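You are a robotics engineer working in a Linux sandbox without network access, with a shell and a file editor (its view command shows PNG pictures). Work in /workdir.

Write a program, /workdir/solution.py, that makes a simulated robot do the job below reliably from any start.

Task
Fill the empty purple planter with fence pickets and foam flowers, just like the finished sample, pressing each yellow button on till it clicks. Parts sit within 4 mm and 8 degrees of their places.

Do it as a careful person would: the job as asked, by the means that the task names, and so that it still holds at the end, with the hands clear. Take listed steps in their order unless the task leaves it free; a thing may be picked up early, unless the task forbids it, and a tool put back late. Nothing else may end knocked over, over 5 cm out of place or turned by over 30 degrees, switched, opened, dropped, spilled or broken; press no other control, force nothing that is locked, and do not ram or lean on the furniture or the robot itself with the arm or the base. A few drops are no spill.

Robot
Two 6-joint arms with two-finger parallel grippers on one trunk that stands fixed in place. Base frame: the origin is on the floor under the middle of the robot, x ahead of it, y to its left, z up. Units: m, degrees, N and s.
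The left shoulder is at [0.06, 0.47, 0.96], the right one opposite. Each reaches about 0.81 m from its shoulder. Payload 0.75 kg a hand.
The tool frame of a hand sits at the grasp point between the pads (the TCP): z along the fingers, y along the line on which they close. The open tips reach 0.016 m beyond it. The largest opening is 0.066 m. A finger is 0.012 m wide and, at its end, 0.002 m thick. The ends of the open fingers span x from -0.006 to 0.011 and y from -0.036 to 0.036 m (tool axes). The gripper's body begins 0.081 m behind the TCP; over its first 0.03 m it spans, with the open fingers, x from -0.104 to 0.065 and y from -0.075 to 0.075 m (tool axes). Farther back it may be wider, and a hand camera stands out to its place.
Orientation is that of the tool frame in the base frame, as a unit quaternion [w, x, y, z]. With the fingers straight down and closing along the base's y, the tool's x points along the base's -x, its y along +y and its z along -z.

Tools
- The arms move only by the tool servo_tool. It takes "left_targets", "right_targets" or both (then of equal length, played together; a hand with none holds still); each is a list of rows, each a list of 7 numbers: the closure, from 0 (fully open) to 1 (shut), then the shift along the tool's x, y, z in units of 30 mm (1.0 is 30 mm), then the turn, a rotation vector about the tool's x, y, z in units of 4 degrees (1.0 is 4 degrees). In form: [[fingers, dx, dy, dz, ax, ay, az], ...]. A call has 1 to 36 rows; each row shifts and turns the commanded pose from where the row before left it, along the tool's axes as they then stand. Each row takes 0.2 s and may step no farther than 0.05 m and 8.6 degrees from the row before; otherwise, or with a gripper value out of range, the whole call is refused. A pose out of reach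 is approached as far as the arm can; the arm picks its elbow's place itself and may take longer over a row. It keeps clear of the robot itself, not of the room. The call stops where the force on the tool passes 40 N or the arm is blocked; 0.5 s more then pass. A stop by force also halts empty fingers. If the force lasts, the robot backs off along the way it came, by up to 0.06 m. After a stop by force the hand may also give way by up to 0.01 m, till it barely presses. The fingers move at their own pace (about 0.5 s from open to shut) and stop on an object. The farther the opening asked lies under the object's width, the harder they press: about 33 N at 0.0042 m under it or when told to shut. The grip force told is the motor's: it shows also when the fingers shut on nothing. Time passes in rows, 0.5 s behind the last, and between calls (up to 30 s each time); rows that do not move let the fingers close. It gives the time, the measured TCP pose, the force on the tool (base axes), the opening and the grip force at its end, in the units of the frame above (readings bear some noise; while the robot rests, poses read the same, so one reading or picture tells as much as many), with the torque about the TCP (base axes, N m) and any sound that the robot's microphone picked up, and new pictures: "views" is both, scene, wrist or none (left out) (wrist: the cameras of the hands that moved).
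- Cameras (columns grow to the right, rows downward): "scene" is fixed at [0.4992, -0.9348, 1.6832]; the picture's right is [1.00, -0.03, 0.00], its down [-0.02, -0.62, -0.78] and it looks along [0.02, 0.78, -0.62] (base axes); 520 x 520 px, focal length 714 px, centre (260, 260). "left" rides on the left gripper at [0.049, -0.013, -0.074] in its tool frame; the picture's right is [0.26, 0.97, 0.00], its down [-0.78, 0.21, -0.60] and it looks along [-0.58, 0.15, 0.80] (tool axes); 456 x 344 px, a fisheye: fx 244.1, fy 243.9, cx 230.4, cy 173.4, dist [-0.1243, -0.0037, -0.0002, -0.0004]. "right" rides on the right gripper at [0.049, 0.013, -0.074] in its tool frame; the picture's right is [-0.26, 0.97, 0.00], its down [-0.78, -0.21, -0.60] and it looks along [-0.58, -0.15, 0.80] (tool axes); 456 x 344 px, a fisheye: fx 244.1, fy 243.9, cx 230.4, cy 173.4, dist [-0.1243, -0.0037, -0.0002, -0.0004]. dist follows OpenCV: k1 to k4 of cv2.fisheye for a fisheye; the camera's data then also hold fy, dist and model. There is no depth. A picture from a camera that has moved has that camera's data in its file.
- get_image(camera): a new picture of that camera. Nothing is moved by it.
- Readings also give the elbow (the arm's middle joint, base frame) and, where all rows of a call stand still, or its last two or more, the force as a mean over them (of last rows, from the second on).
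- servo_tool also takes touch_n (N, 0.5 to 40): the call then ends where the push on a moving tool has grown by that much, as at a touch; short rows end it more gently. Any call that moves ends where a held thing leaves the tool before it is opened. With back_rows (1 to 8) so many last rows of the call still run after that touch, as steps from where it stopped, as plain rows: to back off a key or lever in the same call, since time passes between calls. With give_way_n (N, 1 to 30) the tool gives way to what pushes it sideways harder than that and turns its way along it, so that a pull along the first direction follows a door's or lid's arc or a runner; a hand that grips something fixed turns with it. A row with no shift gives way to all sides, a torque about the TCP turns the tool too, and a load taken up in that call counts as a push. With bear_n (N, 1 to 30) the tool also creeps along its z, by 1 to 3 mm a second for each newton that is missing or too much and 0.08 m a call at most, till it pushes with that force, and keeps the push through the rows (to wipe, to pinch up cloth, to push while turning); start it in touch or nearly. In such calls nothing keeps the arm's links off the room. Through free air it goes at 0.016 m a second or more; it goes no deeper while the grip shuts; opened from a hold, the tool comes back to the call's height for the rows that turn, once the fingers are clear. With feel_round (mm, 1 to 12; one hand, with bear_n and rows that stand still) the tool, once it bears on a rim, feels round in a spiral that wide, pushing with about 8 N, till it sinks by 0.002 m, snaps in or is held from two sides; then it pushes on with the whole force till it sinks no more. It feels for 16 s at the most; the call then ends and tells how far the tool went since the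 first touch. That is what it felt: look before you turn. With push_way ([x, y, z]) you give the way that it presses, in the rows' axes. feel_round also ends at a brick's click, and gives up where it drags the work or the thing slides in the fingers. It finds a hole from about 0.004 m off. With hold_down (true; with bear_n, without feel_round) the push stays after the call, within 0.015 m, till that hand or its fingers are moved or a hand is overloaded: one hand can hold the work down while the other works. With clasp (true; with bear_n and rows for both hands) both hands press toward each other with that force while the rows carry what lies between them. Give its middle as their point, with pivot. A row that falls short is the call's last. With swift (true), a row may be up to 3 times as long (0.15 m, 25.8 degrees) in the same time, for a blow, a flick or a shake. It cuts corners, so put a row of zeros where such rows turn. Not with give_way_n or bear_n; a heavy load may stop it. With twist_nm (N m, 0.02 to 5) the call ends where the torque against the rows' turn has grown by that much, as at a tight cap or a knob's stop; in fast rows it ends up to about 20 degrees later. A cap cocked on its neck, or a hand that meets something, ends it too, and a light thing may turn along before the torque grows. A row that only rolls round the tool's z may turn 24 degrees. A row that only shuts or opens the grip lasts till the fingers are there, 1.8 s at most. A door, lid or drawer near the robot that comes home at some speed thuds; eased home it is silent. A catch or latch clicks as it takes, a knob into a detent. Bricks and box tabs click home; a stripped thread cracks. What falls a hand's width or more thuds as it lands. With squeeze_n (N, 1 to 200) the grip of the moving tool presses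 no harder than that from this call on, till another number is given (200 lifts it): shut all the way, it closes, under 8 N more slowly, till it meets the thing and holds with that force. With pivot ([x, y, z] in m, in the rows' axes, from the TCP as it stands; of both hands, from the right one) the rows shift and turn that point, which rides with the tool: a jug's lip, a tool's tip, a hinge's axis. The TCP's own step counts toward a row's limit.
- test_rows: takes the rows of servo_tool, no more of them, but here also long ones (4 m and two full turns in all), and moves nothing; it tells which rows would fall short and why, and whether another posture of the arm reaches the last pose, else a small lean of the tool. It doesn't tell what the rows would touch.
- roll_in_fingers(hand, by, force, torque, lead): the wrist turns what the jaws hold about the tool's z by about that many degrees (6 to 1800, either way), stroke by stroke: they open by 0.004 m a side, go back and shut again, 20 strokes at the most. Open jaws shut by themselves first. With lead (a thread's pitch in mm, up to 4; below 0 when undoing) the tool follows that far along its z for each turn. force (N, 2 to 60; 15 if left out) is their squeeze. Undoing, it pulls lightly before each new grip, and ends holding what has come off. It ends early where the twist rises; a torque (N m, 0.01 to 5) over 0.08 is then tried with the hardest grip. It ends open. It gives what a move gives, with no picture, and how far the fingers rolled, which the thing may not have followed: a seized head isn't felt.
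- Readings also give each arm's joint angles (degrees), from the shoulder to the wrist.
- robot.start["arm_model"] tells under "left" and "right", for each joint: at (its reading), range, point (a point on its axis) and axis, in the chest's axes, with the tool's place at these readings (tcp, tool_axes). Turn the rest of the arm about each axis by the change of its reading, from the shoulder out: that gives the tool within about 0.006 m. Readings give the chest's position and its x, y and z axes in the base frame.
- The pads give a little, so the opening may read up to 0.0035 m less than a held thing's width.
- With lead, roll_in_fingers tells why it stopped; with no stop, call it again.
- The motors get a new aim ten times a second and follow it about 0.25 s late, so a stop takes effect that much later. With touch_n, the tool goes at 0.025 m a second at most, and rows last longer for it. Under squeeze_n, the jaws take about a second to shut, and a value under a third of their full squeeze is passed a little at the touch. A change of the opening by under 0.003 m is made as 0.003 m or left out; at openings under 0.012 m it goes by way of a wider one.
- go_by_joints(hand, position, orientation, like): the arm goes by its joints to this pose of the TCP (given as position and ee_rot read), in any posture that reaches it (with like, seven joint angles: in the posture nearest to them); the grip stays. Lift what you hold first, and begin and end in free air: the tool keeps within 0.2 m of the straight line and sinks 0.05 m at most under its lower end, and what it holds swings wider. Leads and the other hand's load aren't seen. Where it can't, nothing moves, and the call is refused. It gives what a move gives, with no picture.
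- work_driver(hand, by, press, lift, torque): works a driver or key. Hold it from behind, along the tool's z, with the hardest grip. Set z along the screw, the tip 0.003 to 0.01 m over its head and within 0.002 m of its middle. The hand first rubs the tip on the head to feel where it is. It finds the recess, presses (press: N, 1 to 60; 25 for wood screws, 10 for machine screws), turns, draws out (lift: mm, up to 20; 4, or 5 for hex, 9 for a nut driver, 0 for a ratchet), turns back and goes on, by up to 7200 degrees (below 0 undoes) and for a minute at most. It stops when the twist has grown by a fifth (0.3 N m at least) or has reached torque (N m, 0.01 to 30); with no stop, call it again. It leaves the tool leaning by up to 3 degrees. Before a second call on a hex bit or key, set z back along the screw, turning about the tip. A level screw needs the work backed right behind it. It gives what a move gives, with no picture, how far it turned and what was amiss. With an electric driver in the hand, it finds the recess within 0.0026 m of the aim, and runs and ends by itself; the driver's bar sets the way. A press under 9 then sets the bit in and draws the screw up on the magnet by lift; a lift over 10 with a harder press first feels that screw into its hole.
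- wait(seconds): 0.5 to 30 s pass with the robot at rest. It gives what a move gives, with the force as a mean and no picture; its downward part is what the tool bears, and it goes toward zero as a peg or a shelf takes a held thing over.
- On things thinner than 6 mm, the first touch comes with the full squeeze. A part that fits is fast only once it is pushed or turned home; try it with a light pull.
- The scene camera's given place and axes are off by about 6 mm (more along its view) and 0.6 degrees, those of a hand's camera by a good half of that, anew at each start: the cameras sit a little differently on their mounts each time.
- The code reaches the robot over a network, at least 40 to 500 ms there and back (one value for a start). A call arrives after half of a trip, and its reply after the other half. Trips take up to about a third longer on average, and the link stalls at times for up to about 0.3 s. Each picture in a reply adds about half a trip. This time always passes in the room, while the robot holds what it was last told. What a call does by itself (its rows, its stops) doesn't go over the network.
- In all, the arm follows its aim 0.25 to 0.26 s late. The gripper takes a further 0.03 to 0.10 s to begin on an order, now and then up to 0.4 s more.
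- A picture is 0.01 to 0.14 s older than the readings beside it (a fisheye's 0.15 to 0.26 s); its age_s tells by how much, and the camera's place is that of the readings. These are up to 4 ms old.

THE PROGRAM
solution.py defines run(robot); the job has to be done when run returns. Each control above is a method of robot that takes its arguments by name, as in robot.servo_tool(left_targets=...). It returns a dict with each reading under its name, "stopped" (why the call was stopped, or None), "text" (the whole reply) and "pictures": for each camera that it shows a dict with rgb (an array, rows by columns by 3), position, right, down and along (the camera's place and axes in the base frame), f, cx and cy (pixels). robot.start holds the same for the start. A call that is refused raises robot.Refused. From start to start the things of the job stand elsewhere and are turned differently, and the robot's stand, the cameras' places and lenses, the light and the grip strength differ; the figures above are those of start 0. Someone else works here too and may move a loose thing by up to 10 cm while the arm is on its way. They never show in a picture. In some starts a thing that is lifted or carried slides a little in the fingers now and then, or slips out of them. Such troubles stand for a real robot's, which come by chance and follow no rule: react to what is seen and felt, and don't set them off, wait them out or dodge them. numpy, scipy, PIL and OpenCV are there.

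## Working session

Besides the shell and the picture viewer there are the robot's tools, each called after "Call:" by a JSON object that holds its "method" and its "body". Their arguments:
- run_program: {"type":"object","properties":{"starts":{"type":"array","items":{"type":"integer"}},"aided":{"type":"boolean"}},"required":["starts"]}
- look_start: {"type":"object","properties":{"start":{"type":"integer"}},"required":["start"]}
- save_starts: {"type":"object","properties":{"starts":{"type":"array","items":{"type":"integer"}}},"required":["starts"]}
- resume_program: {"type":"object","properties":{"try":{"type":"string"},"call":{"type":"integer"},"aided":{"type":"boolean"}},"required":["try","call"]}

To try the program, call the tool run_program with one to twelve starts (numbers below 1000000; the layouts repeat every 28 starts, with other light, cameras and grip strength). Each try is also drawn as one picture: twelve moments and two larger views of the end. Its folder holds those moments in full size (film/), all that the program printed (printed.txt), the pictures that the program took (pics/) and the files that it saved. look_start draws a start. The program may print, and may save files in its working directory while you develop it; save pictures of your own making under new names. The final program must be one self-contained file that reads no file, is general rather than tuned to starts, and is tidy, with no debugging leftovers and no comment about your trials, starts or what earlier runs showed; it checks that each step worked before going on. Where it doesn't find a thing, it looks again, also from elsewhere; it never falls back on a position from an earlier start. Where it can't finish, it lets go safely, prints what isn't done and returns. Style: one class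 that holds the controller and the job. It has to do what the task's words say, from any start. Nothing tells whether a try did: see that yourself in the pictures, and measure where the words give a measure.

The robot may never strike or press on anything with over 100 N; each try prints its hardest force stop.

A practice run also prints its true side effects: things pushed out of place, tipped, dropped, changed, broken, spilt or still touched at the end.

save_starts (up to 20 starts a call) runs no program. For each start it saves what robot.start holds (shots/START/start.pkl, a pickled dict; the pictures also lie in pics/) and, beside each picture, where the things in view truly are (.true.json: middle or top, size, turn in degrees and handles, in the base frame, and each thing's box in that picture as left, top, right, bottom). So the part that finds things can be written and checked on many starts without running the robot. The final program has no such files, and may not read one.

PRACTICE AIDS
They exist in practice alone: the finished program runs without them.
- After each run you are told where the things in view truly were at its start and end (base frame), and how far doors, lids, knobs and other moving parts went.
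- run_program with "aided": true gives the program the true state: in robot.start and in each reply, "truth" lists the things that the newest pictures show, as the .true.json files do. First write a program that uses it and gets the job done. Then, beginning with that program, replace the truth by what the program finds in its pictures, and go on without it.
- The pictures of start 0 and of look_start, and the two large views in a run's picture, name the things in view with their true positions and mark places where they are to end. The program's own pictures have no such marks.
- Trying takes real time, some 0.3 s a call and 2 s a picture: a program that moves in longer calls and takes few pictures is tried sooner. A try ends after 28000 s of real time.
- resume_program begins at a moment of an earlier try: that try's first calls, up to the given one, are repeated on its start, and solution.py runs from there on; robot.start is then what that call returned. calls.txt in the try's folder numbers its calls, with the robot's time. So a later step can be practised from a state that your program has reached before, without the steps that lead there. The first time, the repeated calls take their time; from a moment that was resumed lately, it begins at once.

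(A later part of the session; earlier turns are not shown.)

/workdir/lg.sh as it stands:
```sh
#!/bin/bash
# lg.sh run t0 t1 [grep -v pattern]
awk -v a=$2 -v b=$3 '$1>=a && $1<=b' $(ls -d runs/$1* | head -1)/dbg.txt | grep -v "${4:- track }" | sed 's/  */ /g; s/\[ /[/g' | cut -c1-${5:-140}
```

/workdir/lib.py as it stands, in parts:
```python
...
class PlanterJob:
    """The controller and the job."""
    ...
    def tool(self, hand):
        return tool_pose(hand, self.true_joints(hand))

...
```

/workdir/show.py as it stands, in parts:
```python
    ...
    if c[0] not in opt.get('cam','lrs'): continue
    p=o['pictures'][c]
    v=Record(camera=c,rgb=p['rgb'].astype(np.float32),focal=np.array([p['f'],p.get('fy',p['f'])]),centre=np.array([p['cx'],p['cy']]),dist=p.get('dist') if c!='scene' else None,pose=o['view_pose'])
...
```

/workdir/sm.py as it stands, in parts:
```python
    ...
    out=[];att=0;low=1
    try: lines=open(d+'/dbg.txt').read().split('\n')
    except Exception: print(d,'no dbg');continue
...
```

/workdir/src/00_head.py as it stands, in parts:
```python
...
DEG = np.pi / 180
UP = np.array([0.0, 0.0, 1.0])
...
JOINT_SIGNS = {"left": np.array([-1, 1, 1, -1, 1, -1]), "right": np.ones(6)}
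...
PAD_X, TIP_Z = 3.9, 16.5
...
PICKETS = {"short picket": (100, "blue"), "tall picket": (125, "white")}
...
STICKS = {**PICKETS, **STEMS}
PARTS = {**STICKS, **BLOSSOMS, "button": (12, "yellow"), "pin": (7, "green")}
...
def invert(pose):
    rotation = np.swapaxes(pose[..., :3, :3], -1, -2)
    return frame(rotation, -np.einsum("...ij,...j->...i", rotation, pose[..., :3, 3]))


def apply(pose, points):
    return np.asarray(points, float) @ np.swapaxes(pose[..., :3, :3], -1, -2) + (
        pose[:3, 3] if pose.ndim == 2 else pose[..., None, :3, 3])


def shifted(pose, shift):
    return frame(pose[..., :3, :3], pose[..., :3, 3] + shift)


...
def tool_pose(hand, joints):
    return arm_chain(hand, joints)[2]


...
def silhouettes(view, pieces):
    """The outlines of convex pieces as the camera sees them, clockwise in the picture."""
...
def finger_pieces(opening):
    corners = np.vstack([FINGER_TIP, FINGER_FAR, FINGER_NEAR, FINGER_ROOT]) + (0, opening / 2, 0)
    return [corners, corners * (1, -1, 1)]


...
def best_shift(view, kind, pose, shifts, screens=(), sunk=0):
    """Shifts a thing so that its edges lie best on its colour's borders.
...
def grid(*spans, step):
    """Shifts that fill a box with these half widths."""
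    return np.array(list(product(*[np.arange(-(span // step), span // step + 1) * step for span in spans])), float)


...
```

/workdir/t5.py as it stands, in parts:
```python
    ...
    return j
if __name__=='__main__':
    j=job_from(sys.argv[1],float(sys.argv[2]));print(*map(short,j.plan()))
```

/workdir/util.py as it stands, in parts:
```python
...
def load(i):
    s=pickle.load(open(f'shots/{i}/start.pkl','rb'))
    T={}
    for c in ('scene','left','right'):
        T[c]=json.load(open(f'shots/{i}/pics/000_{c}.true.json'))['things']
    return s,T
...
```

View /workdir/runs/027_start8/film.png

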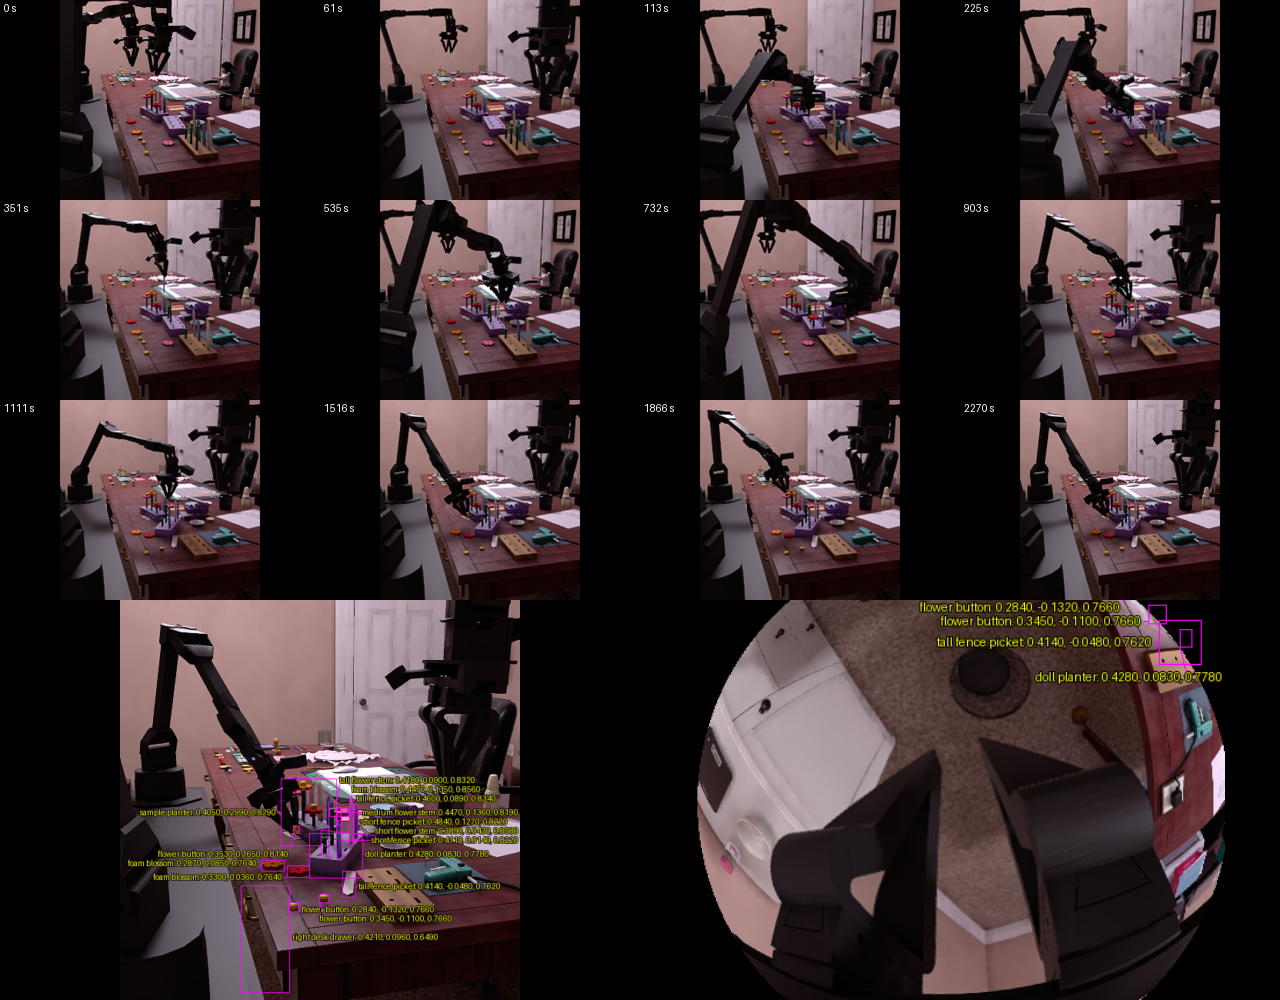

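```bash
cd /workdir && cat lj.py | head -30; python3 lj.py 027_start8 771 783 | cut -c1-200; echo; python3 lj.py 027_start8 1140 1175 2 | cut -c1-200
```

```text
"""lj.py run t0 t1 [every]: joints and poses"""
from dev import *
run=sorted(glob.glob('runs/%s*'%sys.argv[1]))[0];t0,t1=float(sys.argv[2]),float(sys.argv[3])
L=pickle.load(open(run+'/log.pkl','rb'));k=0
for n,o in enumerate(L):
    if t0<=o['t']<=t1 and 'view_pose' not in o:
        k+=1
        if k%int((sys.argv+[1])[4]): continue
        h=o['hand'];p=PlanterJob.read_pose(o,h);c=o['command']
        q=np.delete(o[h+'_joint angles'],2)*JOINT_SIGNS[h]
        print(n,'%.0f'%o['t'],h[0],np.round(p[:3,3]).astype(int),'cmd',np.round(c[:3,3]).astype(int),'z',p[:3,2],'q',np.round(q).astype(int),'cq',np.round(joints_for(h,c)/DEG).astype(int),'op %.0f'%(o[h+'_opening']*1e3),np.round(o[h+'_force']).astype(int))
550 771 r [468  71 889] cmd [470  71 895] z [ 0.14  0.45 -0.88] q [ 50  60  29  12  65 -33] cq [ 50  59  29  12  65 -33] op 3 [20 23  7]
552 773 r [470  70 895] cmd [471  71 894] z [ 0.14  0.45 -0.88] q [ 50  60  27  12  67 -32] cq [ 50  61  26  11  67 -32] op 3 [-13 -15  -1]
553 774 r [462  64 887] cmd [465  61 879] z [ 0.07  0.41 -0.91] q [ 49  64  20  13  75 -35] cq [ 49  66  17  13  76 -35] op 3 [-12 -15   1]
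555 776 r [461  57 887] cmd [457  48 846] z [ 0.04  0.4  -0.92] q [ 49  67  14  13  80 -35] cq [ 49  69  17  13  79 -35] op 3 [-6 -7 16]
556 777 r [457  49 884] cmd [444  43 838] z [ 0.02  0.36 -0.93] q [ 49  67  14  13  83 -34] cq [ 49  69  17  13  83 -33] op 4 [ 4 -2 20]
557 778 r [453  39 878] cmd [427  41 836] z [-0.    0.31 -0.95] q [ 49  67  14  12  86 -33] cq [ 50  69  17  12  86 -32] op 4 [ 2 -8 14]
558 779 r [446  34 872] cmd [404  47 835] z [-0.02  0.26 -0.97] q [ 49  67  14  10  88 -30] cq [ 52  69  17  12  88 -29] op 6 [16 -2 17]
561 782 r [413  42 872] cmd [406  49 892] z [-0.08  0.22 -0.97] q [ 52  67  14  11  91 -29] cq [ 52  64  17  12  90 -29] op 3 [ 6  4 -5]

838 1142 l [449 140 887] cmd [451 142 882] z [-0.09 -0.04 -0.99] q [-38  37  68  -5  78   5] cq [-38  37  68  -5  77   5] op 15 [-18  13  -1]
840 1144 l [448 141 887] cmd [448 141 888] z [-0.1  -0.04 -0.99] q [-38  37  68  -5  78   5] cq [-38  37  68  -5  77   5] op 15 [-13  12  -4]
842 1146 l [448 141 885] cmd [446 143 884] z [-0.09 -0.04 -0.99] q [-38  37  68  -5  78   5] cq [-38  36  70  -5  76   5] op 15 [ 15 -13   6]
844 1148 l [448 141 884] cmd [446 146 880] z [-0.08 -0.05 -1.  ] q [-38  37  69  -5  76   5] cq [-38  36  71  -5  75   5] op 15 [ 17 -15  10]
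846 1150 l [448 142 890] cmd [452 141 909] z [-0.08 -0.05 -1.  ] q [-38  36  69  -5  77   5] cq [-38  34  69  -5  77   5] op 15 [ -2   1 -10]
849 1157 l [359 183 824] cmd [364 182 779] z [ 0.39 -0.39 -0.83] q [-43  14 131 -31   2  24] cq [ -43   23  131 -173    9  172] op 15 [3 1 3]
852 1164 l [356 185 822] cmd [365 179 783] z [ 0.38 -0.39 -0.84] q [-43  14 131 -27   3  21] cq [ -43   23  131 -173   10  173] op 15 [4 0 4]
855 1170 l [357 187 824] cmd [367 181 782] z [ 0.38 -0.38 -0.84] q [-43  14 131 -26   3  20] cq [ -43   23  131 -173   10  173] op 15 [4 0 4]
```

```bash
cd /workdir && ./lg.sh 027_start14 312 475 'probe\| track ' 170 | head -50; echo; ./lg.sh 027_start14 1275 1360 ' track ' 170 | head -50
```

```text
312 locate 169 short stem *0.88/41/0.0 0.88/41/0.0 [0.11 -0.02 -0.04 -0.26 -0.28 -0.13]
312 PLAN spi-67:L56/20=28 tpi-22:R31/4>h-67=36 mst-55:L48/8=17 tst+0:L56/8=25 spi+67:R31/20>h-67=36 rbl+55:L42/42=17 pbl-55:L10/42=12 bbu-55:L0/17=10 bbu+55:L18/17=11 obl
320 locate 172 short picket *0.84/50/0.0 0.84/50/0.0 [-0.18 -0.41 0.33 -0.15 0.42 -0.67]
324 locate 174 short picket 0.70/50/0.0 *0.84/50/0.0 [-1.76 -0.03 -3.41 -0.02 4.35 0.11]
329 locate 177 short picket 0.76/134/0.0 *0.95/136/0.0 [1.23 -0.69 2.21 -0.6 -3.44 -5.81]
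339 at grasp [-0.26 0.03 0.45]
341 opening 18.7
345 locate 189 short picket held *0.89/148/0.9 0.90/148/0.9 0.90/148/0.9 [6.13 0.41 0.02 0.6 -4.12 -0.12]
345 spin 0 7.01
351 locate 191 short picket held *0.82/148/0.9 0.83/147/0.9 0.82/147/0.9 [-0.01 0.05 -0.01 0.05 -0.01 -0.02]
351 spin 0 7.01
351 spin 0 7.01
355 locate 193 short picket held 0.76/147/0.9 *0.88/147/0.9 0.88/147/0.9 [0.79 0.39 -0.61 0.54 -2.39 1.06]
358 locate 195 short picket held *0.88/147/1.0 0.86/146/1.0 0.86/146/1.0 [0.03 -0.06 0.06 -0.06 -0.05 0.04]
362 attempt 0 [-0.04 0.71 -1.31] 0.0 [-0. -0. 0.]
375 contact False [0.51 -0.76 3.43] -0.4 0.82
378 locate 213 short picket held *0.83/146/0.9 0.80/146/0.8 0.80/146/0.8 [-0.27 -0.11 -0.03 -0.11 0.21 0.04]
382 attempt 1 [-0.34 -0.02 -1.29] 3.96 [0. -0. 0.]
396 locate 229 short picket held 0.24/98/0.0 *0.76/106/0.0 0.78/107/0.0 [2.46 -0.78 3.44 -1.46 -1.63 1.18]
396 still 3.13 2.19
396 contact False [2.46 -0.18 -2.95] -2.42 0.5
400 locate 232 short picket held 0.73/156/0.8 *0.83/159/0.8 0.83/159/0.8 [-0.5 -0.72 0.99 -0.51 -0.05 0.42]
406 attempt 2 [0.27 -0.6 0.07] 1.14 [-0. 0. -0.]
431 locate 260 short picket held 0.54/109/0.0 *0.67/108/0.0 0.66/108/0.0 [2.21 1.44 1.59 1.3 -1.82 0.03]
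431 still 1.41 2.23
431 contact True [-0.43 0.31 -7.81] 0.4 -0.34
445 locate 270 short picket 0.00/55/0.0 0.00/55/0.0 [0. 0. 0. 0. 0. 0.]
451 locate 272 short picket 0.00/21/0.0 0.00/21/0.0 [0. 0. 0. 0. 0. 0.]
455 locate 274 short picket 0.00/21/0.0 0.00/21/0.0 [0. 0. 0. 0. 0. 0.]
460 locate 276 short picket 0.00/20/0.0 0.00/20/0.0 [0. 0. 0. 0. 0. 0.]
460 LOST short picket
460 SETBACK the short picket is not where it should be
474 table short picket 432.0 254.0 0.41972154
474 table short picket 472.0 236.0 0.41941747
474 table short picket 628.0 60.0 0.32751024
474 locate 282 short picket 0.45/29/0.0 0.46/24/0.0 [1.37 -13.21 0.16 0.05 -0.02 10.43]
474 locate 282 short picket 0.52/27/0.0 0.52/23/0.0 [7.440e+00 -1.389e+01 1.700e-01 4.000e-02 -1.000e-02 9.640e+00]
474 locate 282 short picket 0.23/53/0.0 0.41/46/0.0 [-1.440e+00 -1.183e+01 1.400e-01 -0.000e+00 -1.000e-02 1.017e+01]
474 search short picket [386.32 274.34 762. ] 0 143.4
474 locate 282 short picket 0.37/60/0.0 *0.64/55/0.9 [-5.650e+00 1.778e+01 2.600e-01 3.000e-02 -1.000e-02 1.266e+01]
474 locate 282 short picket *0.63/52/0.7 0.67/51/0.7 [-5.57 0.06 0.4 0.07 -0.05 -1.08]
474 locate 282 short picket 0.45/55/0.1 *0.77/64/1.0 [2.143e+01 -1.670e+00 2.020e+00 -2.000e-02 -4.100e-01 1.660e+00]
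474 search short picket [527.89 231.83 764.68] 65.7 15.75
474 locate 282 short picket 0.00/20/0.0 0.00/20/0.0 [0. 0. 0. 0. 0. 0.]
474 locate 282 short picket 0.00/17/0.0 0.00/17/0.0 [0. 0. 0. 0. 0. 0.]
474 locate 282 short picket 0.00/28/0.0 0.00/28/0.0 [0. 0. 0. 0. 0. 0.]
474 search short picket [527.01 247.62 772. ] 0 0.2
474 locate 282 short picket 0.04/25/0.0 0.04/25/0.0 [0.14 0.07 0.01 0.28 -0.58 -0.05]
474 locate 282 short picket 0.00/10/0.0 0.00/10/0.0 [0. 0. 0. 0. 0. 0.]
474 locate 282 short picket 0.00/0/0.0 0.00/0/0.0 [0. 0. 0. 0. 0. 0.]

1275 locate 792 orange blossom *0.82/119/0.0 0.82/119/0.0 [0.93 1.11 -0.99 -0.82 -1.13 -0.22]
1275 PLAN bbu+0:L36/17=14
1284 locate 795 button *1.00/16/0.0 1.00/16/0.0 [1.75 -1.63 0.12 -0. -0. 0.45]
1289 locate 797 button *0.93/40/0.0 0.93/40/0.0 [-1.2 1.78 1.79 -0.24 -0.05 1.43]
1294 locate 801 button *0.58/45/0.0 0.58/45/0.0 [-0.24 0.25 -0.3 0.02 0.03 0.87]
1298 at grasp [0.2 0.25 0.45]
1300 opening 15.6
1301 locate 807 button held 0.69/32/0.9 *0.85/33/1.0 0.85/33/1.0 [-1.13 0.45 0.86 -0.01 0. 0. ]
1301 spin 1 1.39
1307 locate 809 button held *0.72/32/1.0 0.78/32/1.0 0.78/32/1.0 [-0.01 0.02 -0.04 -0. -0. -0. ]
1311 spin 1 1.39
1311 spin 1 1.39
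1313 >> heard: thud stopped in row 1 (left hand): the held thing left the tool; the commanded pose is now the measured one
1313 LOST button
1313 SETBACK the button is not where it should be
1325 table button 408.0 362.0 0.9846914
1325 locate 818 button *0.77/13/0.0 0.77/13/0.0 [-0.88 2.57 -0.03 0. -0.01 2.15]
1325 locate 818 button 0.00/0/0.0 0.00/0/0.0 [0. 0. 0. 0. 0. 0.]
1325 locate 818 button *1.00/12/0.0 1.00/12/0.0 [1.21 -1.04 -0.07 0.01 0.01 -4.92]
1325 search button [408.32 363.53 759.89] 14.5 183.97
1325 locate 818 button 0.14/22/0.0 0.14/22/0.0 [0.64 2.6 -0.3 -1.16 0.32 2.82]
1325 locate 818 button 0.08/24/0.0 0.08/24/0.0 [-2.22 1.05 -0.66 -0.25 -0.7 -1.5 ]
1325 locate 818 button 0.00/0/0.0 0.00/0/0.0 [0. 0. 0. 0. 0. 0.]
1325 search button [499.35 177.56 885. ] 0 24.07
1325 PLAN bbu+0:L25/17=13
1332 locate 821 button *0.71/17/0.0 0.71/17/0.0 [0.95 -1.27 -0.16 0.01 -0. -0.77]
1336 locate 823 button *0.84/43/0.0 0.84/43/0.0 [-3.18 -2.7 3.3 -0.07 -0.05 0.77]
1341 locate 827 button 0.50/40/0.0 *0.64/33/1.0 [5.54 4.48 1.19 -0.05 0.07 1.17]
1346 at grasp [-0.41 0.06 0.03]
1348 >> heard: thud
1348 opening 0.0
1350 locate 834 button held 0.00/22/0.0 0.00/22/0.0 0.00/22/0.0 [0. 0. 0. 0. 0. 0.]
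1350 LOST button
1350 SETBACK the button is not where it should be
```

```bash
cd /workdir && python3 show.py 027_start8 0 9999 i=514,516,518,520,537,554 c=3 o=1 && echo ok
```

```text
6
ok
```

View /workdir/v/a.png

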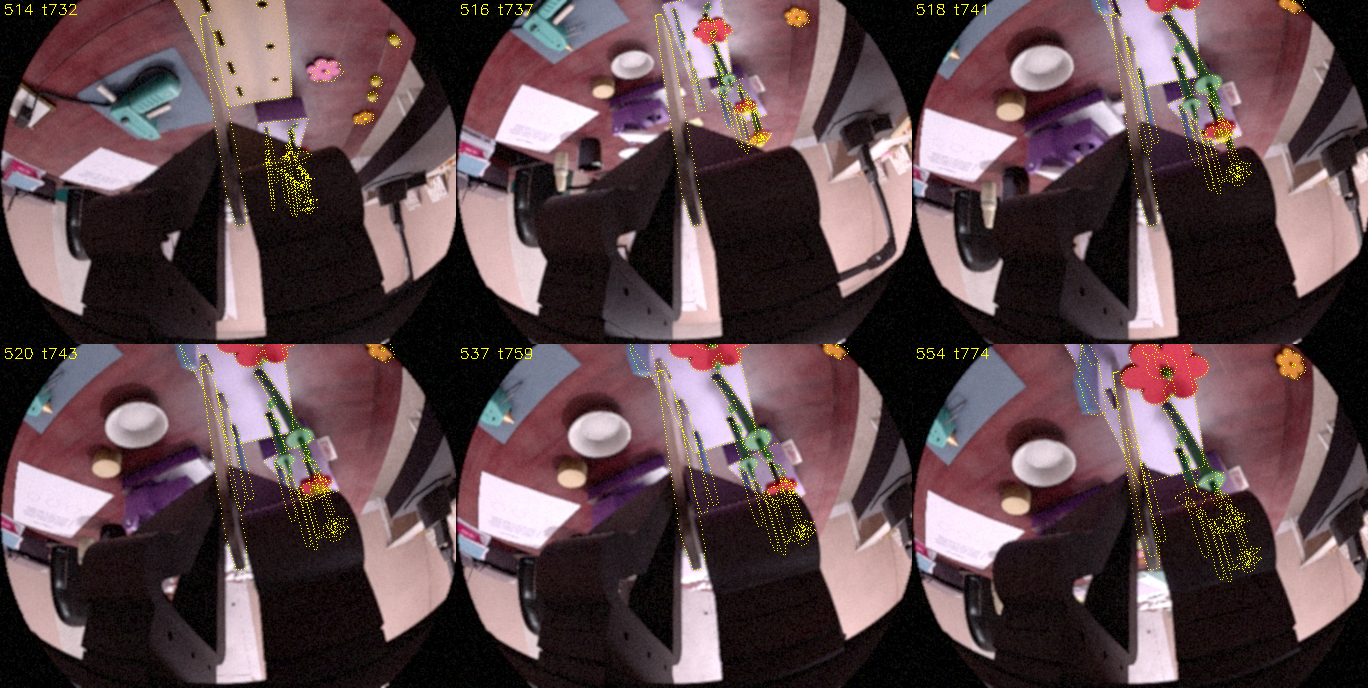

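```bash
cd /workdir && python3 show.py 027_start14 0 9999 i=213,229,232,260,270,282 c=3 o=1 && ./lg.sh 027_start14 404 446 ' track ' 130 | head -40
```

```text
6
406 attempt 2 [0.27 -0.6 0.07] 1.14 [-0. 0. -0.]
407 probe [1.84 -0.92 6.71] off 0.39 step 2.0 force 2.5 [0. -1.7 -5.6]
408 probe [1.95 -0.38 6.82] off 0.94 step 2.0 force 4.9 [2.9 -2.1 -6.5]
410 probe [0.24 0.06 5.04] off 1.37 step 2.0 force 0.2 [10.8 -6.6 -5.8]
411 probe [1.31 -1.07 6.17] off 0.22 step 2.0 force 3.8 [6.6 -4.7 -0.9]
412 probe [1.85 -1.56 6.59] off 0.38 step 2.0 force 6.5 [7.2 -4.2 1.1]
413 probe [0.3 -0.15 4.38] off 1.00 step 2.0 force 0.0 [5.4 -3.6 1.3]
414 probe [0.61 -1.35 4.66] off 0.71 step 0.0 force 0.0 [1.2 0. 4.4]
415 probe [0.46 -1.25 2.49] off 0.77 step 2.0 force 0.0 [-3.6 0.9 4.8]
417 probe [0.22 -0.6 1.85] off 0.34 step 0.0 force 0.0 [-2.7 0.7 2.3]
418 probe [0.88 0.51 1.74] off 0.95 step 0.0 force 0.0 [-1. -0.4 3.2]
419 probe [0.46 -0.25 1.7 ] off 0.08 step 0.0 force 0.0 [0.3 0.5 2.1]
420 probe [0.05 -0.93 0.64] off 0.80 step 2.0 force 1.1 [-3.8 3.9 4.5]
421 probe [0.16 -0.49 -1.6 ] off 0.95 step 2.0 force 0.0 [2.7 -3.2 5.9]
422 probe [0.2 -0.35 -1.56] off 0.85 step 2.0 force 2.3 [-1.5 -0.8 7.2]
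423 probe [0.17 -0.35 -1.65] off 0.86 step 3.1 force 5.7 [-9.5 4.2 9.5]
424 probe [2.04 -1.29 -1.94] off 2.89 step 3.1 force 8.9 [3. -4. 11.2]
426 probe [1.08 -1.44 -2.5 ] off 2.47 step 3.1 force 11.7 [9.2 -6.5 12. ]
427 probe [-0.68 -0.74 -3.82] off 1.50 step 3.1 force 2.0 [5.9 -7.2 13.2]
428 probe [-0.73 -0.48 -3.93] off 1.28 step 3.1 force 5.4 [-2.5 -2.4 17. ]
429 probe [0.69 -0.52 -4.33] off 2.19 step 3.1 force 8.4 [2.8 -4.1 18.5]
430 probe [-0.41 0.21 -5.81] off 1.42 step 3.1 force 1.8 [-8. 4.8 18.7]
431 probe [-0.59 0.41 -8.68] off 2.13 step 3.1 force 0.3 [-8. 4. 19.3]
431 locate 260 short picket held 0.54/109/0.0 *0.67/108/0.0 0.66/108/0.0 [2.21 1.44 1.59 1.3 -1.82 0.03]
431 still 1.41 2.23
431 contact True [-0.43 0.31 -7.81] 0.4 -0.34
433 probe [0.87 -0.51 -9.4 ] off 3.99 step 3.0 force 1.6 [-7.9 2.6 19.4]
434 probe [1.82 -0.95 -11.52] off 5.68 step 3.0 force 1.0 [-8. 6.1 19.1]
436 probe [1.08 -0.67 -13.02] off 5.48 step 3.0 force 1.7 [5.6 -4.9 16.6]
437 probe [-0.27 -0.77 -16.78] off 5.93 step 3.0 force 0.0 [-8.2 4.9 18.7]
438 probe [-0.08 -0.97 -18.64] off 6.87 step 3.0 force 1.3 [-7.5 3.1 20.2]
439 probe [-1.15 -0.9 -23.79] off 8.05 step 3.0 force 0.0 [3. -4.6 18.6]
445 locate 270 short picket 0.00/55/0.0 0.00/55/0.0 [0. 0. 0. 0. 0. 0.]
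```

View /workdir/v/a.png

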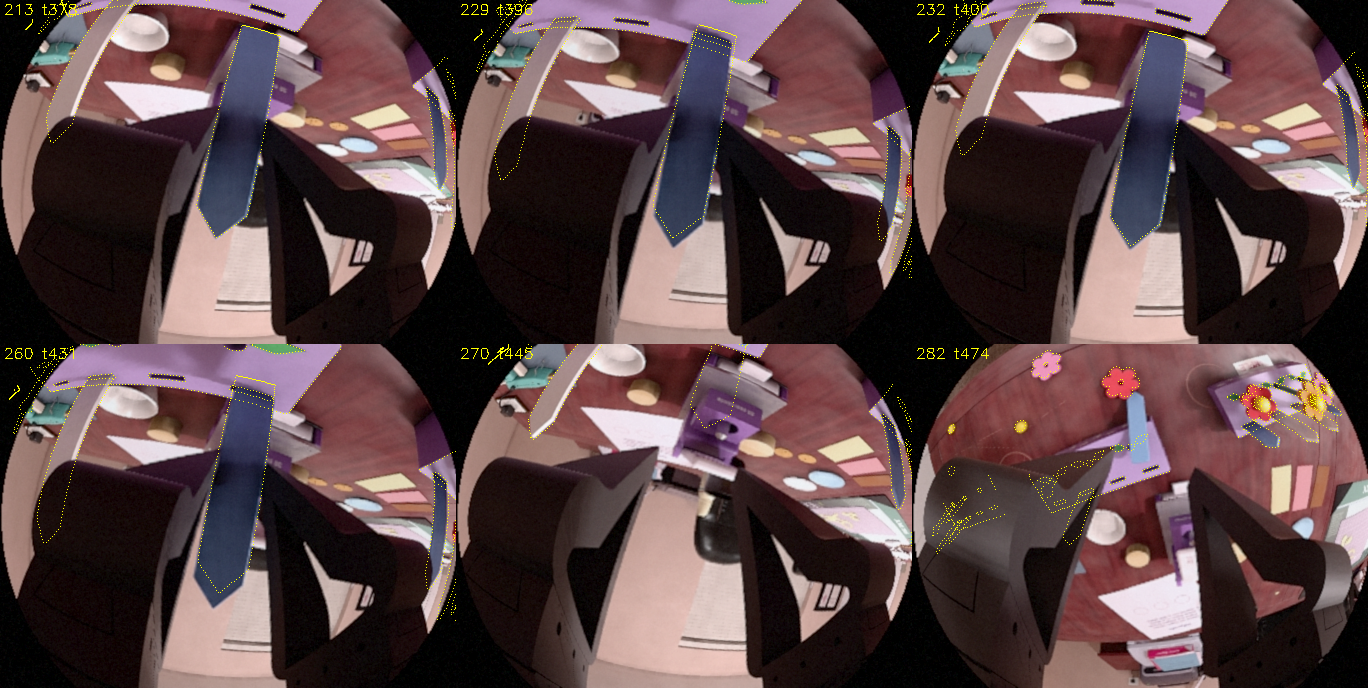

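```bash
cd /workdir && cat dev.py; python3 - <<'E'
import pickle
L=pickle.load(open('runs/027_start14/log.pkl','rb'))
for i in (809,816,818,821,823,827,834):
    o=L[i]
    print(i,round(o['t']),[ (t.get('middle'),t.get('size'),t.get('turn'),[k for k in t if k not in('name','middle','size','turn','box')]) for t in o.get('truth',[]) if 'button' in t['name'] and t['middle'][2]<0.84])
E
python3 show.py 027_start14 0 9999 i=821,823,827 c=3 o=1
```

```text
import glob,pickle,json,sys,os,time
import numpy as np,cv2,util
np.set_printoptions(precision=2,suppress=True,linewidth=200)
def source(extra=()):
    return ''.join(open(f).read() for f in sorted(glob.glob('/workdir/src/[0-9]*.py'))+list(extra))
open('/workdir/lib.py','w').write(source())
from lib import *
PlanterJob.say=lambda self,*w:print(*[np.round(x,2) if isinstance(x,(np.ndarray,float)) else x for x in w])
def draw(view,items,scale=2,gamma=.75,crop=None):
    """items: (kind,pose,sunk) or fit"""
    im=cv2.resize((255*(view.rgb[...,::-1]/255.)**gamma).astype(np.uint8),None,fx=scale,fy=scale,interpolation=cv2.INTER_CUBIC)
    def dot(p,c):
        x,y=np.round((p+.5)*scale-.5).astype(int)
        if 0<=x<im.shape[1] and 0<=y<im.shape[0]: cv2.circle(im,(int(x),int(y)),1 if scale>2 else 0,c,-1) if scale!=2 else cv2.rectangle(im,(int(x),int(y)),(int(x)+1,int(y)+1),c,-1)
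    for it in items:
        if isinstance(it,tuple):
            for p in project(view,edge_points(view,*it)[0]): dot(p,(0,255,255))
        elif hasattr(it,'dbg'):
            t,seen,m,e=it.dbg
            for p,s,k in zip(t,seen,m): dot(p,(0,255,0) if k else (0,0,255) if s else (255,0,255))
    if crop is not None:
        x0,y0,x1,y1=[int(max(0,c)*scale) for c in crop];im=im[y0:y1,x0:x1]
    return im
def job_at(start): return PlanterJob(Record(start=start))
3Traceback (most recent call last):
  File "<stdin>", line 5, in <module>
KeyError: 'middle'
```

View /workdir/v/a.png

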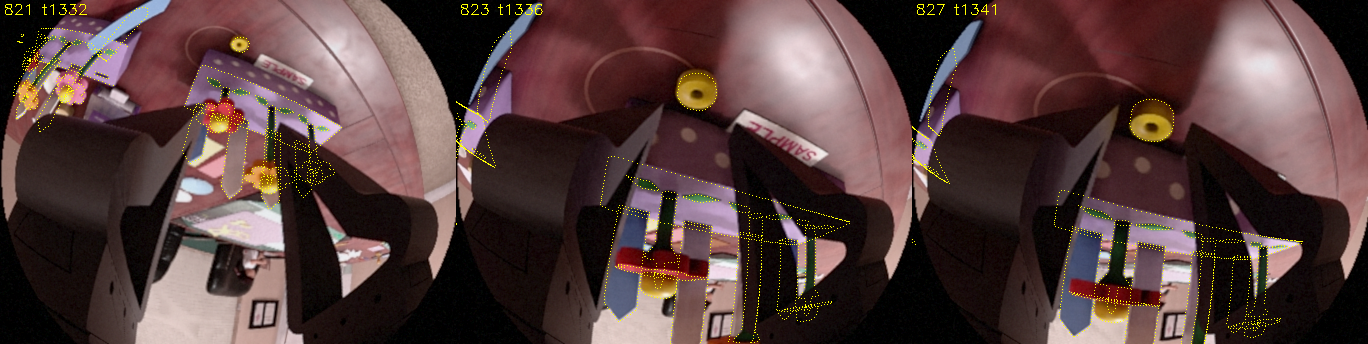

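```bash
cd /workdir && cat show.py | head -40; cat > an27.py <<'E'
"""slide estimate by top end at every 'contact' picture"""
from dev import *
import re
def view_of(o):
    cam=o['camera'];p=o['pictures'][cam]
    v=Record(camera=cam,rgb=p['rgb'].astype(np.float32),maps={},pose=o['view_pose'],focal=np.array([p['f'],p.get('fy',p['f'])]),centre=np.array([p['cx'],p['cy']]),dist=p['dist'] if p.get('model')=='fisheye' else None)
    q=np.delete(o[cam+'_joint angles'],2)*DEG*JOINT_SIGNS[cam]
    st=o['state'];v.tool=tool_pose(cam,q+st[PlanterJob.OFFSETS[cam]]+st[PlanterJob.PLAY[cam]])
    v.opening=o[cam+'_opening']*1e3
    v.fingers=silhouettes(v,[apply(v.tool,pc) for pc in finger_pieces(v.opening)])
    return v
def events(run):
    L=pickle.load(open(run+'/log.pkl','rb'));lines=open(run+'/dbg.txt').read().split('\n')
    plan='';fz=[]
    for n,l in enumerate(lines):
        w=l.split()
        if len(w)<3: continue
        if w[1]=='PLAN': plan=w[2]
        if w[1]=='attempt': fz=[]
        if w[1]=='probe': fz.append(float(l.split('[')[-1].strip(']').split()[-1]))
        if w[1]=='still':
            k=int(lines[n-1].split()[2]) if 'locate' in lines[n-1] else None
            deep=[];m=n+2
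            while 'probe' in lines[m]:
                deep.append(float(lines[m].split('[')[-1].strip(']').split()[-1]));m+=1
            yield L,k,plan,w[0],w[2:],list(fz),deep,' '.join(lines[n-1].split()[3:5])
if __name__=='__main__':
  for run in sorted(sum([glob.glob('runs/%s*'%a) for a in sys.argv[1:]],[])):
    if not os.path.exists(run+'/log.pkl'): continue
    out=[]
    for L,k,plan,t,still,fz,deep,kind in events(run):
        o=L[k];v=view_of(o)
        pose=min([p for kd,p,s in o['parts'] if kd==kind],key=lambda p:np.linalg.norm(apply(p,60*UP)-v.tool[:3,3]))
        top=PARTS[kind][0]
        sc=np.array([best_shift(v,kind,shifted(pose,s*pose[:3,2]),grid(1,1,0,step=1),v.fingers,top-24).score for s in range(-2,16)])
        out.append('%s %s s%+d %.2f/%.2f f%.0f>%.0f'%(t,plan.split('=')[0].split('>')[0].replace(':',' '),np.argmax(sc)-2,sc.max(),sc[7:].max(),np.median(fz[:6]),np.median(deep) if deep else -99))
    print(run[5:],' | '.join(out))
E
python3 an27.py 026 027
```

```text
"""show.py run t0 t1 [c=cols s=scale o=overlay cam=lrs n=count crop=x0,y0,x1,y1 i=log indices f=1 (fits)]"""
from dev import *
run=sorted(glob.glob('runs/%s*'%sys.argv[1]))[0];t0,t1=float(sys.argv[2]),float(sys.argv[3])
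opt=dict(a.split('=') for a in sys.argv[4:])
L=pickle.load(open(run+'/log.pkl','rb'));ims=[];lab=[]
for n,o in enumerate(L):
    if 'view_pose' not in o or not t0<=o['t']<=t1: continue
    if 'i' in opt and str(n) not in opt['i'].split(','): continue
    c=o['camera']
    if c[0] not in opt.get('cam','lrs'): continue
    p=o['pictures'][c]
    v=Record(camera=c,rgb=p['rgb'].astype(np.float32),focal=np.array([p['f'],p.get('fy',p['f'])]),centre=np.array([p['cx'],p['cy']]),dist=p.get('dist') if c!='scene' else None,pose=o['view_pose'])
    its=[]
    if opt.get('o','1')=='1': its=list(o['parts'])+list(o['racks'])
    if opt.get('o','1')=='2': its=list(o['fits'])
    crop=[float(x) for x in opt['crop'].split(',')] if 'crop' in opt else None
    ims.append(draw(v,its,int(opt.get('s',1)),crop=crop));lab.append('%d t%.0f'%(n,o['t']))
k=int(opt.get('every',1));ims=ims[::k][:int(opt.get('n',12))];lab=lab[::k]
util.montage(ims,int(opt.get('c',4)),'v/a.png',labels=lab);print(len(ims))
026_start0 156 tpi-22 L31/4 s-2 0.00/0.00 f2>3 | 223 spi+67 L48/4 s-2 0.00/0.00 f3>6 | 278 spi+67 L18/4 s-2 0.26/0.00 f2>2 | 352 tpi+22 R25/20 s-1 0.40/0.01 f-0>1 | 413 tpi+22 L31/4 s-2 0.00/0.00 f4>2 | 483 spi-67 R10/20 s-1 0.57/0.15 f1>2 | 556 spi-67 L48/4 s-2 0.00/0.00 f0>6 | 672 mst-55 L36/4 s-1 0.77/0.09 f-0>4 | 738 sst+55 L25/4 s+6 0.73/0.73 f6>-99 | 773 sst+55 L25/4 s-1 0.75/0.16 f4>4 | 1098 tst+0 R48/8 s-2 0.00/0.00 f1>4
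026_start107 122 tpi-22 L18/20 s+14 0.13/0.13 f1>4 | 169 spi+67 L25/20 s-2 0.00/0.00 f2>2 | 219 tpi+22 R0/20 s+0 0.86/0.11 f-1>1 | 271 tpi+22 L18/20 s+0 0.05/0.04 f3>4 | 321 spi-67 L36/4 s-2 0.00/0.00 f3>4 | 374 mst-55 L18/4 s-1 0.85/0.34 f-1>3 | 422 sst+55 L10/4 s-1 0.71/0.27 f-0>1 | 521 tst+0 L42/8 s+0 0.82/0.27 f3>5
026_start14 156 tpi+22 L42/20 s-1 0.10/0.06 f4>6 | 226 spi+67 R25/20 s-1 0.57/0.04 f-1>-99 | 324 sst+55 L31/4 s+0 0.78/0.16 f1>5 | 390 spi-67 L56/20 s+0 0.88/0.22 f2>5 | 456 tpi-22 R31/4 s+15 0.08/0.08 f3>1 | 572 tpi-22 L56/20 s+0 0.00/0.00 f3>10 | 724 tst+0 R18/4 s-2 0.62/0.09 f1>1 | 797 tst+0 L42/8 s+0 0.69/0.17 f7>5 | 911 mst-55 L48/8 s+0 0.53/0.15 f2>6
026_start8 278 mst-55 R48/8 s+0 0.41/0.18 f1>6 | 407 tst+0 R42/8 s+0 0.48/0.26 f1>5 | 481 spi-67 R48/20 s+0 0.86/0.19 f3>3 | 550 spi-67 L18/20 s-1 0.77/0.09 f0>5 | 616 tpi-22 R31/4 s+15 0.10/0.10 f3>3 | 680 tpi-22 L18/20 s-1 0.42/0.05 f2>4 | 748 spi+67 R42/20 s+0 0.62/0.11 f0>10 | 971 sst+55 R25/4 s-1 0.66/0.22 f1>2
027_start14 154 tpi+22 L42/20 s-1 0.18/0.07 f2>4 | 227 spi+67 R25/20 s-1 0.59/0.00 f1>2 | 303 sst+55 L31/4 s+0 0.76/0.22 f4>5 | 396 spi-67 L56/20 s+3 0.95/0.41 f5>-99 | 431 spi-67 L56/20 s+6 0.84/0.84 f-3>19 | 537 tpi-22 R31/4 s-2 0.12/0.11 f-1>1 | 632 tpi-22 L56/20 s+1 0.01/0.01 f4>13 | 783 mst-55 L48/8 s-1 0.43/0.16 f2>6 | 916 tst+0 L56/8 s+0 0.68/0.17 f4>6 | 993 spi+67 R31/20 s-2 0.49/0.00 f1>3 | 1070 spi+67 L48/20 s+0 0.63/0.05 f-1>5
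027_start15 120 sst+55 R18/4 s-2 0.74/0.35 f0>1 | 174 tpi-22 R48/20 s-1 0.00/0.00 f0>5 | 233 spi+67 R25/20 s-1 0.44/0.00 f0>-0 | 286 tpi+22 R0/20 s-1 0.51/0.22 f0>0 | 340 tpi+22 R36/20 s-2 0.24/0.08 f1>2 | 393 spi-67 R0/20 s+1 0.52/0.15 f1>3 | 459 spi-67 R56/20 s+0 0.96/0.30 f2>7 | 531 mst-55 R36/4 s-1 0.82/0.15 f-2>-0 | 704 tst+0 R25/4 s-1 0.75/0.19 f2>0
027_start6 136 sst+55 L31/4 s+0 0.69/0.15 f2>4 | 192 mst-55 L36/4 s+0 0.74/0.12 f3>3 | 317 tst+0 L56/8 s+1 0.71/0.16 f4>6 | 382 tpi+22 L42/20 s-1 0.18/0.07 f3>5 | 448 spi-67 R42/20 s+0 0.57/0.00 f2>3 | 510 spi-67 L56/20 s+0 0.72/0.17 f5>9 | 660 tpi-22 R42/20 s+0 0.63/0.22 f0>1 | 724 tpi-22 L48/20 s+3 0.09/0.04 f3>6 | 800 spi+67 R42/20 s+0 0.51/0.01 f3>4 | 873 spi+67 L56/20 s-1 0.92/0.25 f-2>6
027_start8 136 mst-55 R48/8 s+1 0.47/0.26 f1>6 | 217 tst+0 R42/8 s+0 0.40/0.20 f2>5 | 300 spi-67 R48/20 s+0 0.78/0.18 f2>8 | 378 spi-67 L18/20 s-1 0.80/0.00 f2>5 | 450 tpi-22 R31/4 s-2 0.09/0.08 f2>1 | 513 tpi-22 L18/20 s-2 0.34/0.01 f-1>1 | 571 sst+55 R18/4 s+0 0.54/0.39 f1>4 | 690 spi+67 R42/20 s+0 0.44/0.06 f3>8 | 779 tpi+22 R36/4 s+15 0.42/0.42 fnan>-99 | 810 tpi+22 R36/4 s+10 0.02/0.02 f-0>4
numpy/_core/fromnumeric.py:3860: RuntimeWarning: Mean of empty slice.
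  return _methods._mean(a, axis=axis, dtype=dtype,
numpy/_core/_methods.py:144: RuntimeWarning: invalid value encountered in scalar divide
  ret = ret.dtype.type(ret / rcount)
```

```bash
cd /workdir && cat > an28.py <<'E'
from an27 import *
for run in sorted(sum([glob.glob('runs/%s*'%a) for a in sys.argv[1:]],[])):
    if not os.path.exists(run+'/log.pkl'): continue
    out=[]
    for L,k,plan,t,still,fz,deep,kind in events(run):
        if len(fz)<3: continue
        m=lambda f,n:max([min(f[i:i+n]) for i in range(len(f)-n+1)] or [-9])
        if max(m(fz,2),m(deep,2))>9: out.append('%s %s %.0f,%.0f>%.0f,%.0f'%(t,plan.split('=')[0].split('>')[0].replace(':',' '),m(fz,2),m(fz,3),m(deep,2),m(deep,3)))
    print(run[5:],' | '.join(out))
E
python3 an28.py 026 027; ./lg.sh 027_start14 600 642 ' track ' 110 | tail -24
cat > an29.py <<'E'
"""constrained dofs of held sticks"""
from an27 import *
rows={}
for run in sorted(sum([glob.glob('runs/%s*'%a) for a in sys.argv[1:]],[])):
    if not os.path.exists(run+'/log.pkl'): continue
    for o in pickle.load(open(run+'/log.pkl','rb')):
        if 'view_pose' not in o or o['camera']=='scene': continue
        v=view_of(o)
        for kd,p,s in o['parts']:
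            if kd in STICKS and s==0 and v.opening<20 and p[2,3]>775:
                r=invert(v.tool)@p
                if abs(r[1,3])>15 or np.linalg.norm(r[:3,3])>140: continue
                lean=np.arcsin(r[1,2])/DEG
                tw=np.arcsin(r[1,1] if v.opening>12 else r[1,0])/DEG if kd in PICKETS else 0
                y=r[1,3]+r[1,2]*((np.array([PAD_X,0,9])-r[:3,3])@r[:3,2])
                rows.setdefault((kd.split()[1] if 'stem' in kd else kd,'face' if v.opening<5 else 'shaft' if v.opening<12 else 'edge'),[]).append((lean,tw,y))
for k,r in rows.items():
    r=abs(np.array(r));print(k,len(r),'lean',np.percentile(r[:,0],[50,90,98,100]),'twist',np.percentile(r[:,1],[50,90,98,100]),'y',np.percentile(r[:,2],[50,90,100]))
E
python3 an29.py 026 027
```

```text
026_start0 738 sst+55 L25/4 16,16>-9,-9
026_start107 
026_start14 572 tpi-22 L56/20 5,5>18,14
026_start8 748 spi+67 R42/20 6,3>17,15
027_start14 396 spi-67 L56/20 16,14>-9,-9 | 431 spi-67 L56/20 19,18>19,19 | 632 tpi-22 L56/20 5,5>18,15
027_start15 459 spi-67 R56/20 4,0>10,9
027_start6 
027_start8 300 spi-67 R48/20 3,3>9,8 | 690 spi+67 R42/20 4,4>11,9
615 probe [2.36 -1.33 0.82] off 2.36 step 2.0 force 5.9 [3. -2.3 8.8]
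616 probe [1.31 -1.51 0.76] off 1.69 step 2.0 force 7.9 [-2.2 3.8 3.6]
616 contact False [1.57 -1.04 1.06] -1.46 1.18
620 locate 368 tall picket held *0.91/200/0.9 0.91/203/0.9 0.91/203/0.9 [0.04 0.2 0.04 0.16 0.02 -0.05]
623 attempt 1 [0.46 0.5 -1.05] 1.53 [0. -0. 0.]
624 probe [1.25 0.47 3.15] off 1.26 step 2.0 force 0.1 [-8.6 9.6 4.1]
626 probe [0.81 -0.71 3.15] off 0.11 step 0.0 force 0.1 [-1.2 2.5 2.9]
627 probe [0.31 -0.59 1.61] off 0.25 step 2.0 force 0.5 [-7.1 7.2 5.3]
628 probe [-0.25 -0.5 1.29] off 0.57 step 2.0 force 2.2 [-5.5 5.8 1.5]
629 probe [0.18 -0.78 0.11] off 0.75 step 2.0 force 0.8 [2.2 -2.6 4.4]
630 probe [-0.19 0.58 -3.27] off 0.55 step 2.0 force 0.0 [-7.6 6.1 4.7]
631 probe [-0.2 0.16 -5.51] off 1.44 step 2.0 force 0.0 [-2.2 1.6 4.9]
632 probe [-0.1 0.29 -9.32] off 2.66 step 3.0 force 0.0 [-3.4 2.3 5. ]
632 locate 380 tall picket held *0.79/150/0.0 0.78/148/0.0 0.67/151/0.0 [-0.37 -0.01 -0.02 -0.02 0.32 -0.01]
632 still -0.01 0.32
632 contact True [-0.23 -0.17 -8.96] 0.24 0.14
634 probe [0.58 -0.47 -10.23] off 3.92 step 3.0 force 1.8 [-1.5 -0.8 4.9]
636 probe [0.22 -0.18 -12.31] off 4.18 step 3.4 force 1.4 [5. -3.9 5.5]
637 probe [0.08 -0.17 -13.69] off 4.54 step 3.0 force 1.7 [1.2 -1.4 8.8]
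638 probe [0.07 -0.45 -14.91] off 5.15 step 3.4 force 2.2 [-6.7 6. 11. ]
639 probe [0.23 -0.54 -15.52] off 5.53 step 3.4 force 5.1 [-7.5 5.3 11.6]
640 probe [0.77 -0.83 -16.74] off 6.49 step 3.4 force 2.2 [9.7 -8. 10.5]
641 probe [0.89 -0.71 -17.1 ] off 6.63 step 3.4 force 5.4 [8.3 -6.4 13.6]
642 probe [1.06 -0.86 -17.66] off 7.04 step 3.4 force 8.3 [9.5 -5.8 15.1]
('tall picket', 'face') 51 lean [0.1  1.34 1.58 1.62] twist [0.27 1.73 5.57 5.62] y [0.26 0.61 0.85]
('short picket', 'face') 24 lean [0.16 0.75 0.76 0.76] twist [0.45 1.41 1.57 1.65] y [0.28 0.84 1.2 ]
('tall picket', 'edge') 100 lean [0.31 0.83 0.92 1.03] twist [0.25 0.54 0.77 0.81] y [0.21 0.5  0.64]
('short picket', 'edge') 136 lean [0.65 1.55 2.02 2.1 ] twist [0.47 2.87 3.55 3.63] y [0.29 0.97 1.69]
('stem', 'face') 95 lean [0.1  0.28 0.45 0.52] twist [0. 0. 0. 0.] y [0.22 0.56 1.36]
('stem', 'edge') 12 lean [0.6  1.77 1.78 1.79] twist [0. 0. 0. 0.] y [0.23 0.64 0.9 ]
('stem', 'shaft') 132 lean [0.19 0.52 0.79 0.9 ] twist [0. 0. 0. 0.] y [0.28 0.72 1.01]
('tall picket', 'shaft') 2 lean [1.6 1.6 1.6 1.6] twist [1.8 1.8 1.8 1.8] y [0.21 0.21 0.21]
```

```bash
cd /workdir && grep -H "thud\|left the tool" runs/0*/dbg.txt | cut -c1-150; ls -d runs/0[12][0-9]* | while read d; do echo -n "$(basename $d):$(tail -1 $d/dbg.txt 2>/dev/null | cut -d' ' -f1) "; done; echo; cat ed.py; cat t3.py | head -40
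```

```text
runs/009_start4/dbg.txt:212    >> heard: thud
runs/016_start4/dbg.txt:281    >> heard: thud
runs/020_start4/dbg.txt:419    >> stopped in row 7 (left hand): the held thing left the tool; the commanded pose is now the measured one
runs/021_start21/dbg.txt:936    >> stopped in row 3 (left hand): the held thing left the tool; the commanded pose is now the measured one
runs/021_start8/dbg.txt:1836    >> heard: thud
runs/027_start14/dbg.txt:1313    >> heard: thud stopped in row 1 (left hand): the held thing left the tool; the commanded pose is now the measured one
runs/027_start14/dbg.txt:1348    >> heard: thud
010_start4:4 011_start4:175 012_start4:258 013_start4:42 014_start1:41 014_start12:35 014_start18:40 014_start8:37 015_start1:345 015_start4:242 016_start4:698 017_start4:800 018_start1: 019_start1:640 019_start4:492 020_start4:488 020_start8:100 021_start12:902 021_start21:1263 021_start4:804 021_start8:1891 022_start8: 023_start8: 025_start8:22 026_start0:1395 026_start107:776 026_start14:1271 026_start8:1282 027_start14:1512 027_start15:952 027_start6:1100 027_start8:2270 
H,C,M,E,P,S,R=['src/'+n for n in ('00_head.py','10_class.py','20_motion.py','30_see.py','40_plan.py','50_skills.py','99_run.py')]
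def sub(path, old, new, count=1):
    s=open(path).read()
    assert s.count(old)>=1, (path, old)
    s=s.replace(old,new) if count==0 else s.replace(old,new,count)
    open(path,'w').write(s)
def between(path, a, b, new):
    s=open(path).read()
    i=s.index(a); j=s.index(b,i) if b else len(s)
    open(path,'w').write(s[:i]+new+s[j:])
from dev import *
def truth_job(i):
    s,T=util.load(i);j=job_at(s);th=T['scene'] if isinstance(T['scene'],list) else T['scene']['things']
    D={}
    for c in T:
        for t in (T[c] if isinstance(T[c],list) else T[c]['things']): D[(t['name'],tuple(t['centre']))]=t
    th=list(D.values());by=lambda n:[t for t in th if t['name']==n]
    med=by('medium flower stem')[0]
    for name,key in(('planter','doll planter'),('holder','stick holder'),('sample','sample planter')):
        if by(key): t=by(key)[0];st=t['centre'][0]*1e3,t['centre'][1]*1e3,t['yaw']*DEG
        elif name=='holder': a=med['yaw']*DEG;st=(*(np.array(med['centre'][:2])*1e3+about(2,a)[:2,1]*22),a)
        else: st=(420,400,-90*DEG)
        j.racks[name]=Record(name=name,kind='holder' if name=='holder' else 'planter',place=j.PLACE[name]);j.state[j.PLACE[name]]=st
    H=j.racks['holder'];j.parts=[]
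    def add(kind,spot,sample=False): j.parts.append(Record(kind=kind,carrier=spot.carrier,pose=spot.pose,sunk=spot.sunk,x=spot.x,sample=sample,failures=[],searches=0,last_seen=None))
    for x,k in zip(SLOT_X,('tall','short','short','tall')): add(k+' picket',j.station(H,x));j.parts[-1].pose=j.parts[-1].pose@frame(about(0,4*DEG))
    for x,k in zip(HOLE_X,('short','medium','tall')): add(k+' stem',j.station(H,x))
    for t,k in zip(by('foam blossom'),('pink','orange','red')): add(k+' blossom',Record(carrier=None,x=None,sunk=0,pose=flat_pose(t['centre'][0]*1e3,t['centre'][1]*1e3,TABLE,t['yaw']*DEG)))
    for t in by('flower button'): add('button',Record(carrier=None,x=None,sunk=0,pose=flat_pose(t['centre'][0]*1e3,t['centre'][1]*1e3,TABLE,0)))
    G=[j.goal(k+' picket',x) for x,k in zip(SLOT_X,('short','tall','tall','short'))]
    for x,k,c in zip(HOLE_X,('medium','tall','short'),('pink','orange','red')):
        G.append(j.goal(k+' stem',x));G.append(j.goal(c+' blossom',x,k+' stem',0,G[-1]));G.append(j.goal('button',x,k+' stem',0,G[-1]))
    for g in G: g.tries=0;add(g.kind,Record(carrier=j.racks['sample'],x=g.x,sunk=g.sunk,pose=g.pose),True)
    j.goals=G
    j.area=cv2.convexHull(np.float32([j.pose_of(p)[:2,3] for p in j.parts]))
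    return j
def short(m):
    g=m.grasp;t=np.arccos(-g.pose[2,2])/DEG
    return '%s%s%s:%s%d/%d%s=%.0f'%(m.part.kind[0],m.part.kind.split()[-1][:2],'%+d'%m.goal.x,m.hand[0].upper(),t+.5,g.width,'' if m.spot is m.goal else '>'+(m.spot.carrier.name[0]+'%+d'%m.spot.x if m.spot.carrier else 'T'),m.cost)
if __name__=='__main__':
  for i in (map(int,sys.argv[2:]) if sys.argv[2:] else range(28)):
    j=truth_job(i);t=time.time();M=j.plan();out=[];E=[];S=[]
    for m in M:
        q=joints_for(m.hand,j.pose_of(m.part)@m.spin@m.grasp.pose)/DEG
        Q=joints_for(m.hand,j.spot_pose(m.spot)@spins_of(m.part.kind)@m.grasp.pose);k=np.argmin(posture_cost(Q));p=Q[k]/DEG
        e=min(q[2],p[2]);s=max(q[1],p[1]);E.append(e);S.append(s)
        if e<45 or s>61 or m.spot is not m.goal or sys.argv[1]=='a': out.append(short(m)+'(e%d,%d s%d)'%(q[2],p[2],s))
    print(i,len(M),'%.0f'%sum(m.cost for m in M),'e%d s%d'%(min(E),max(S)),' '.join(out),flush=True)
```

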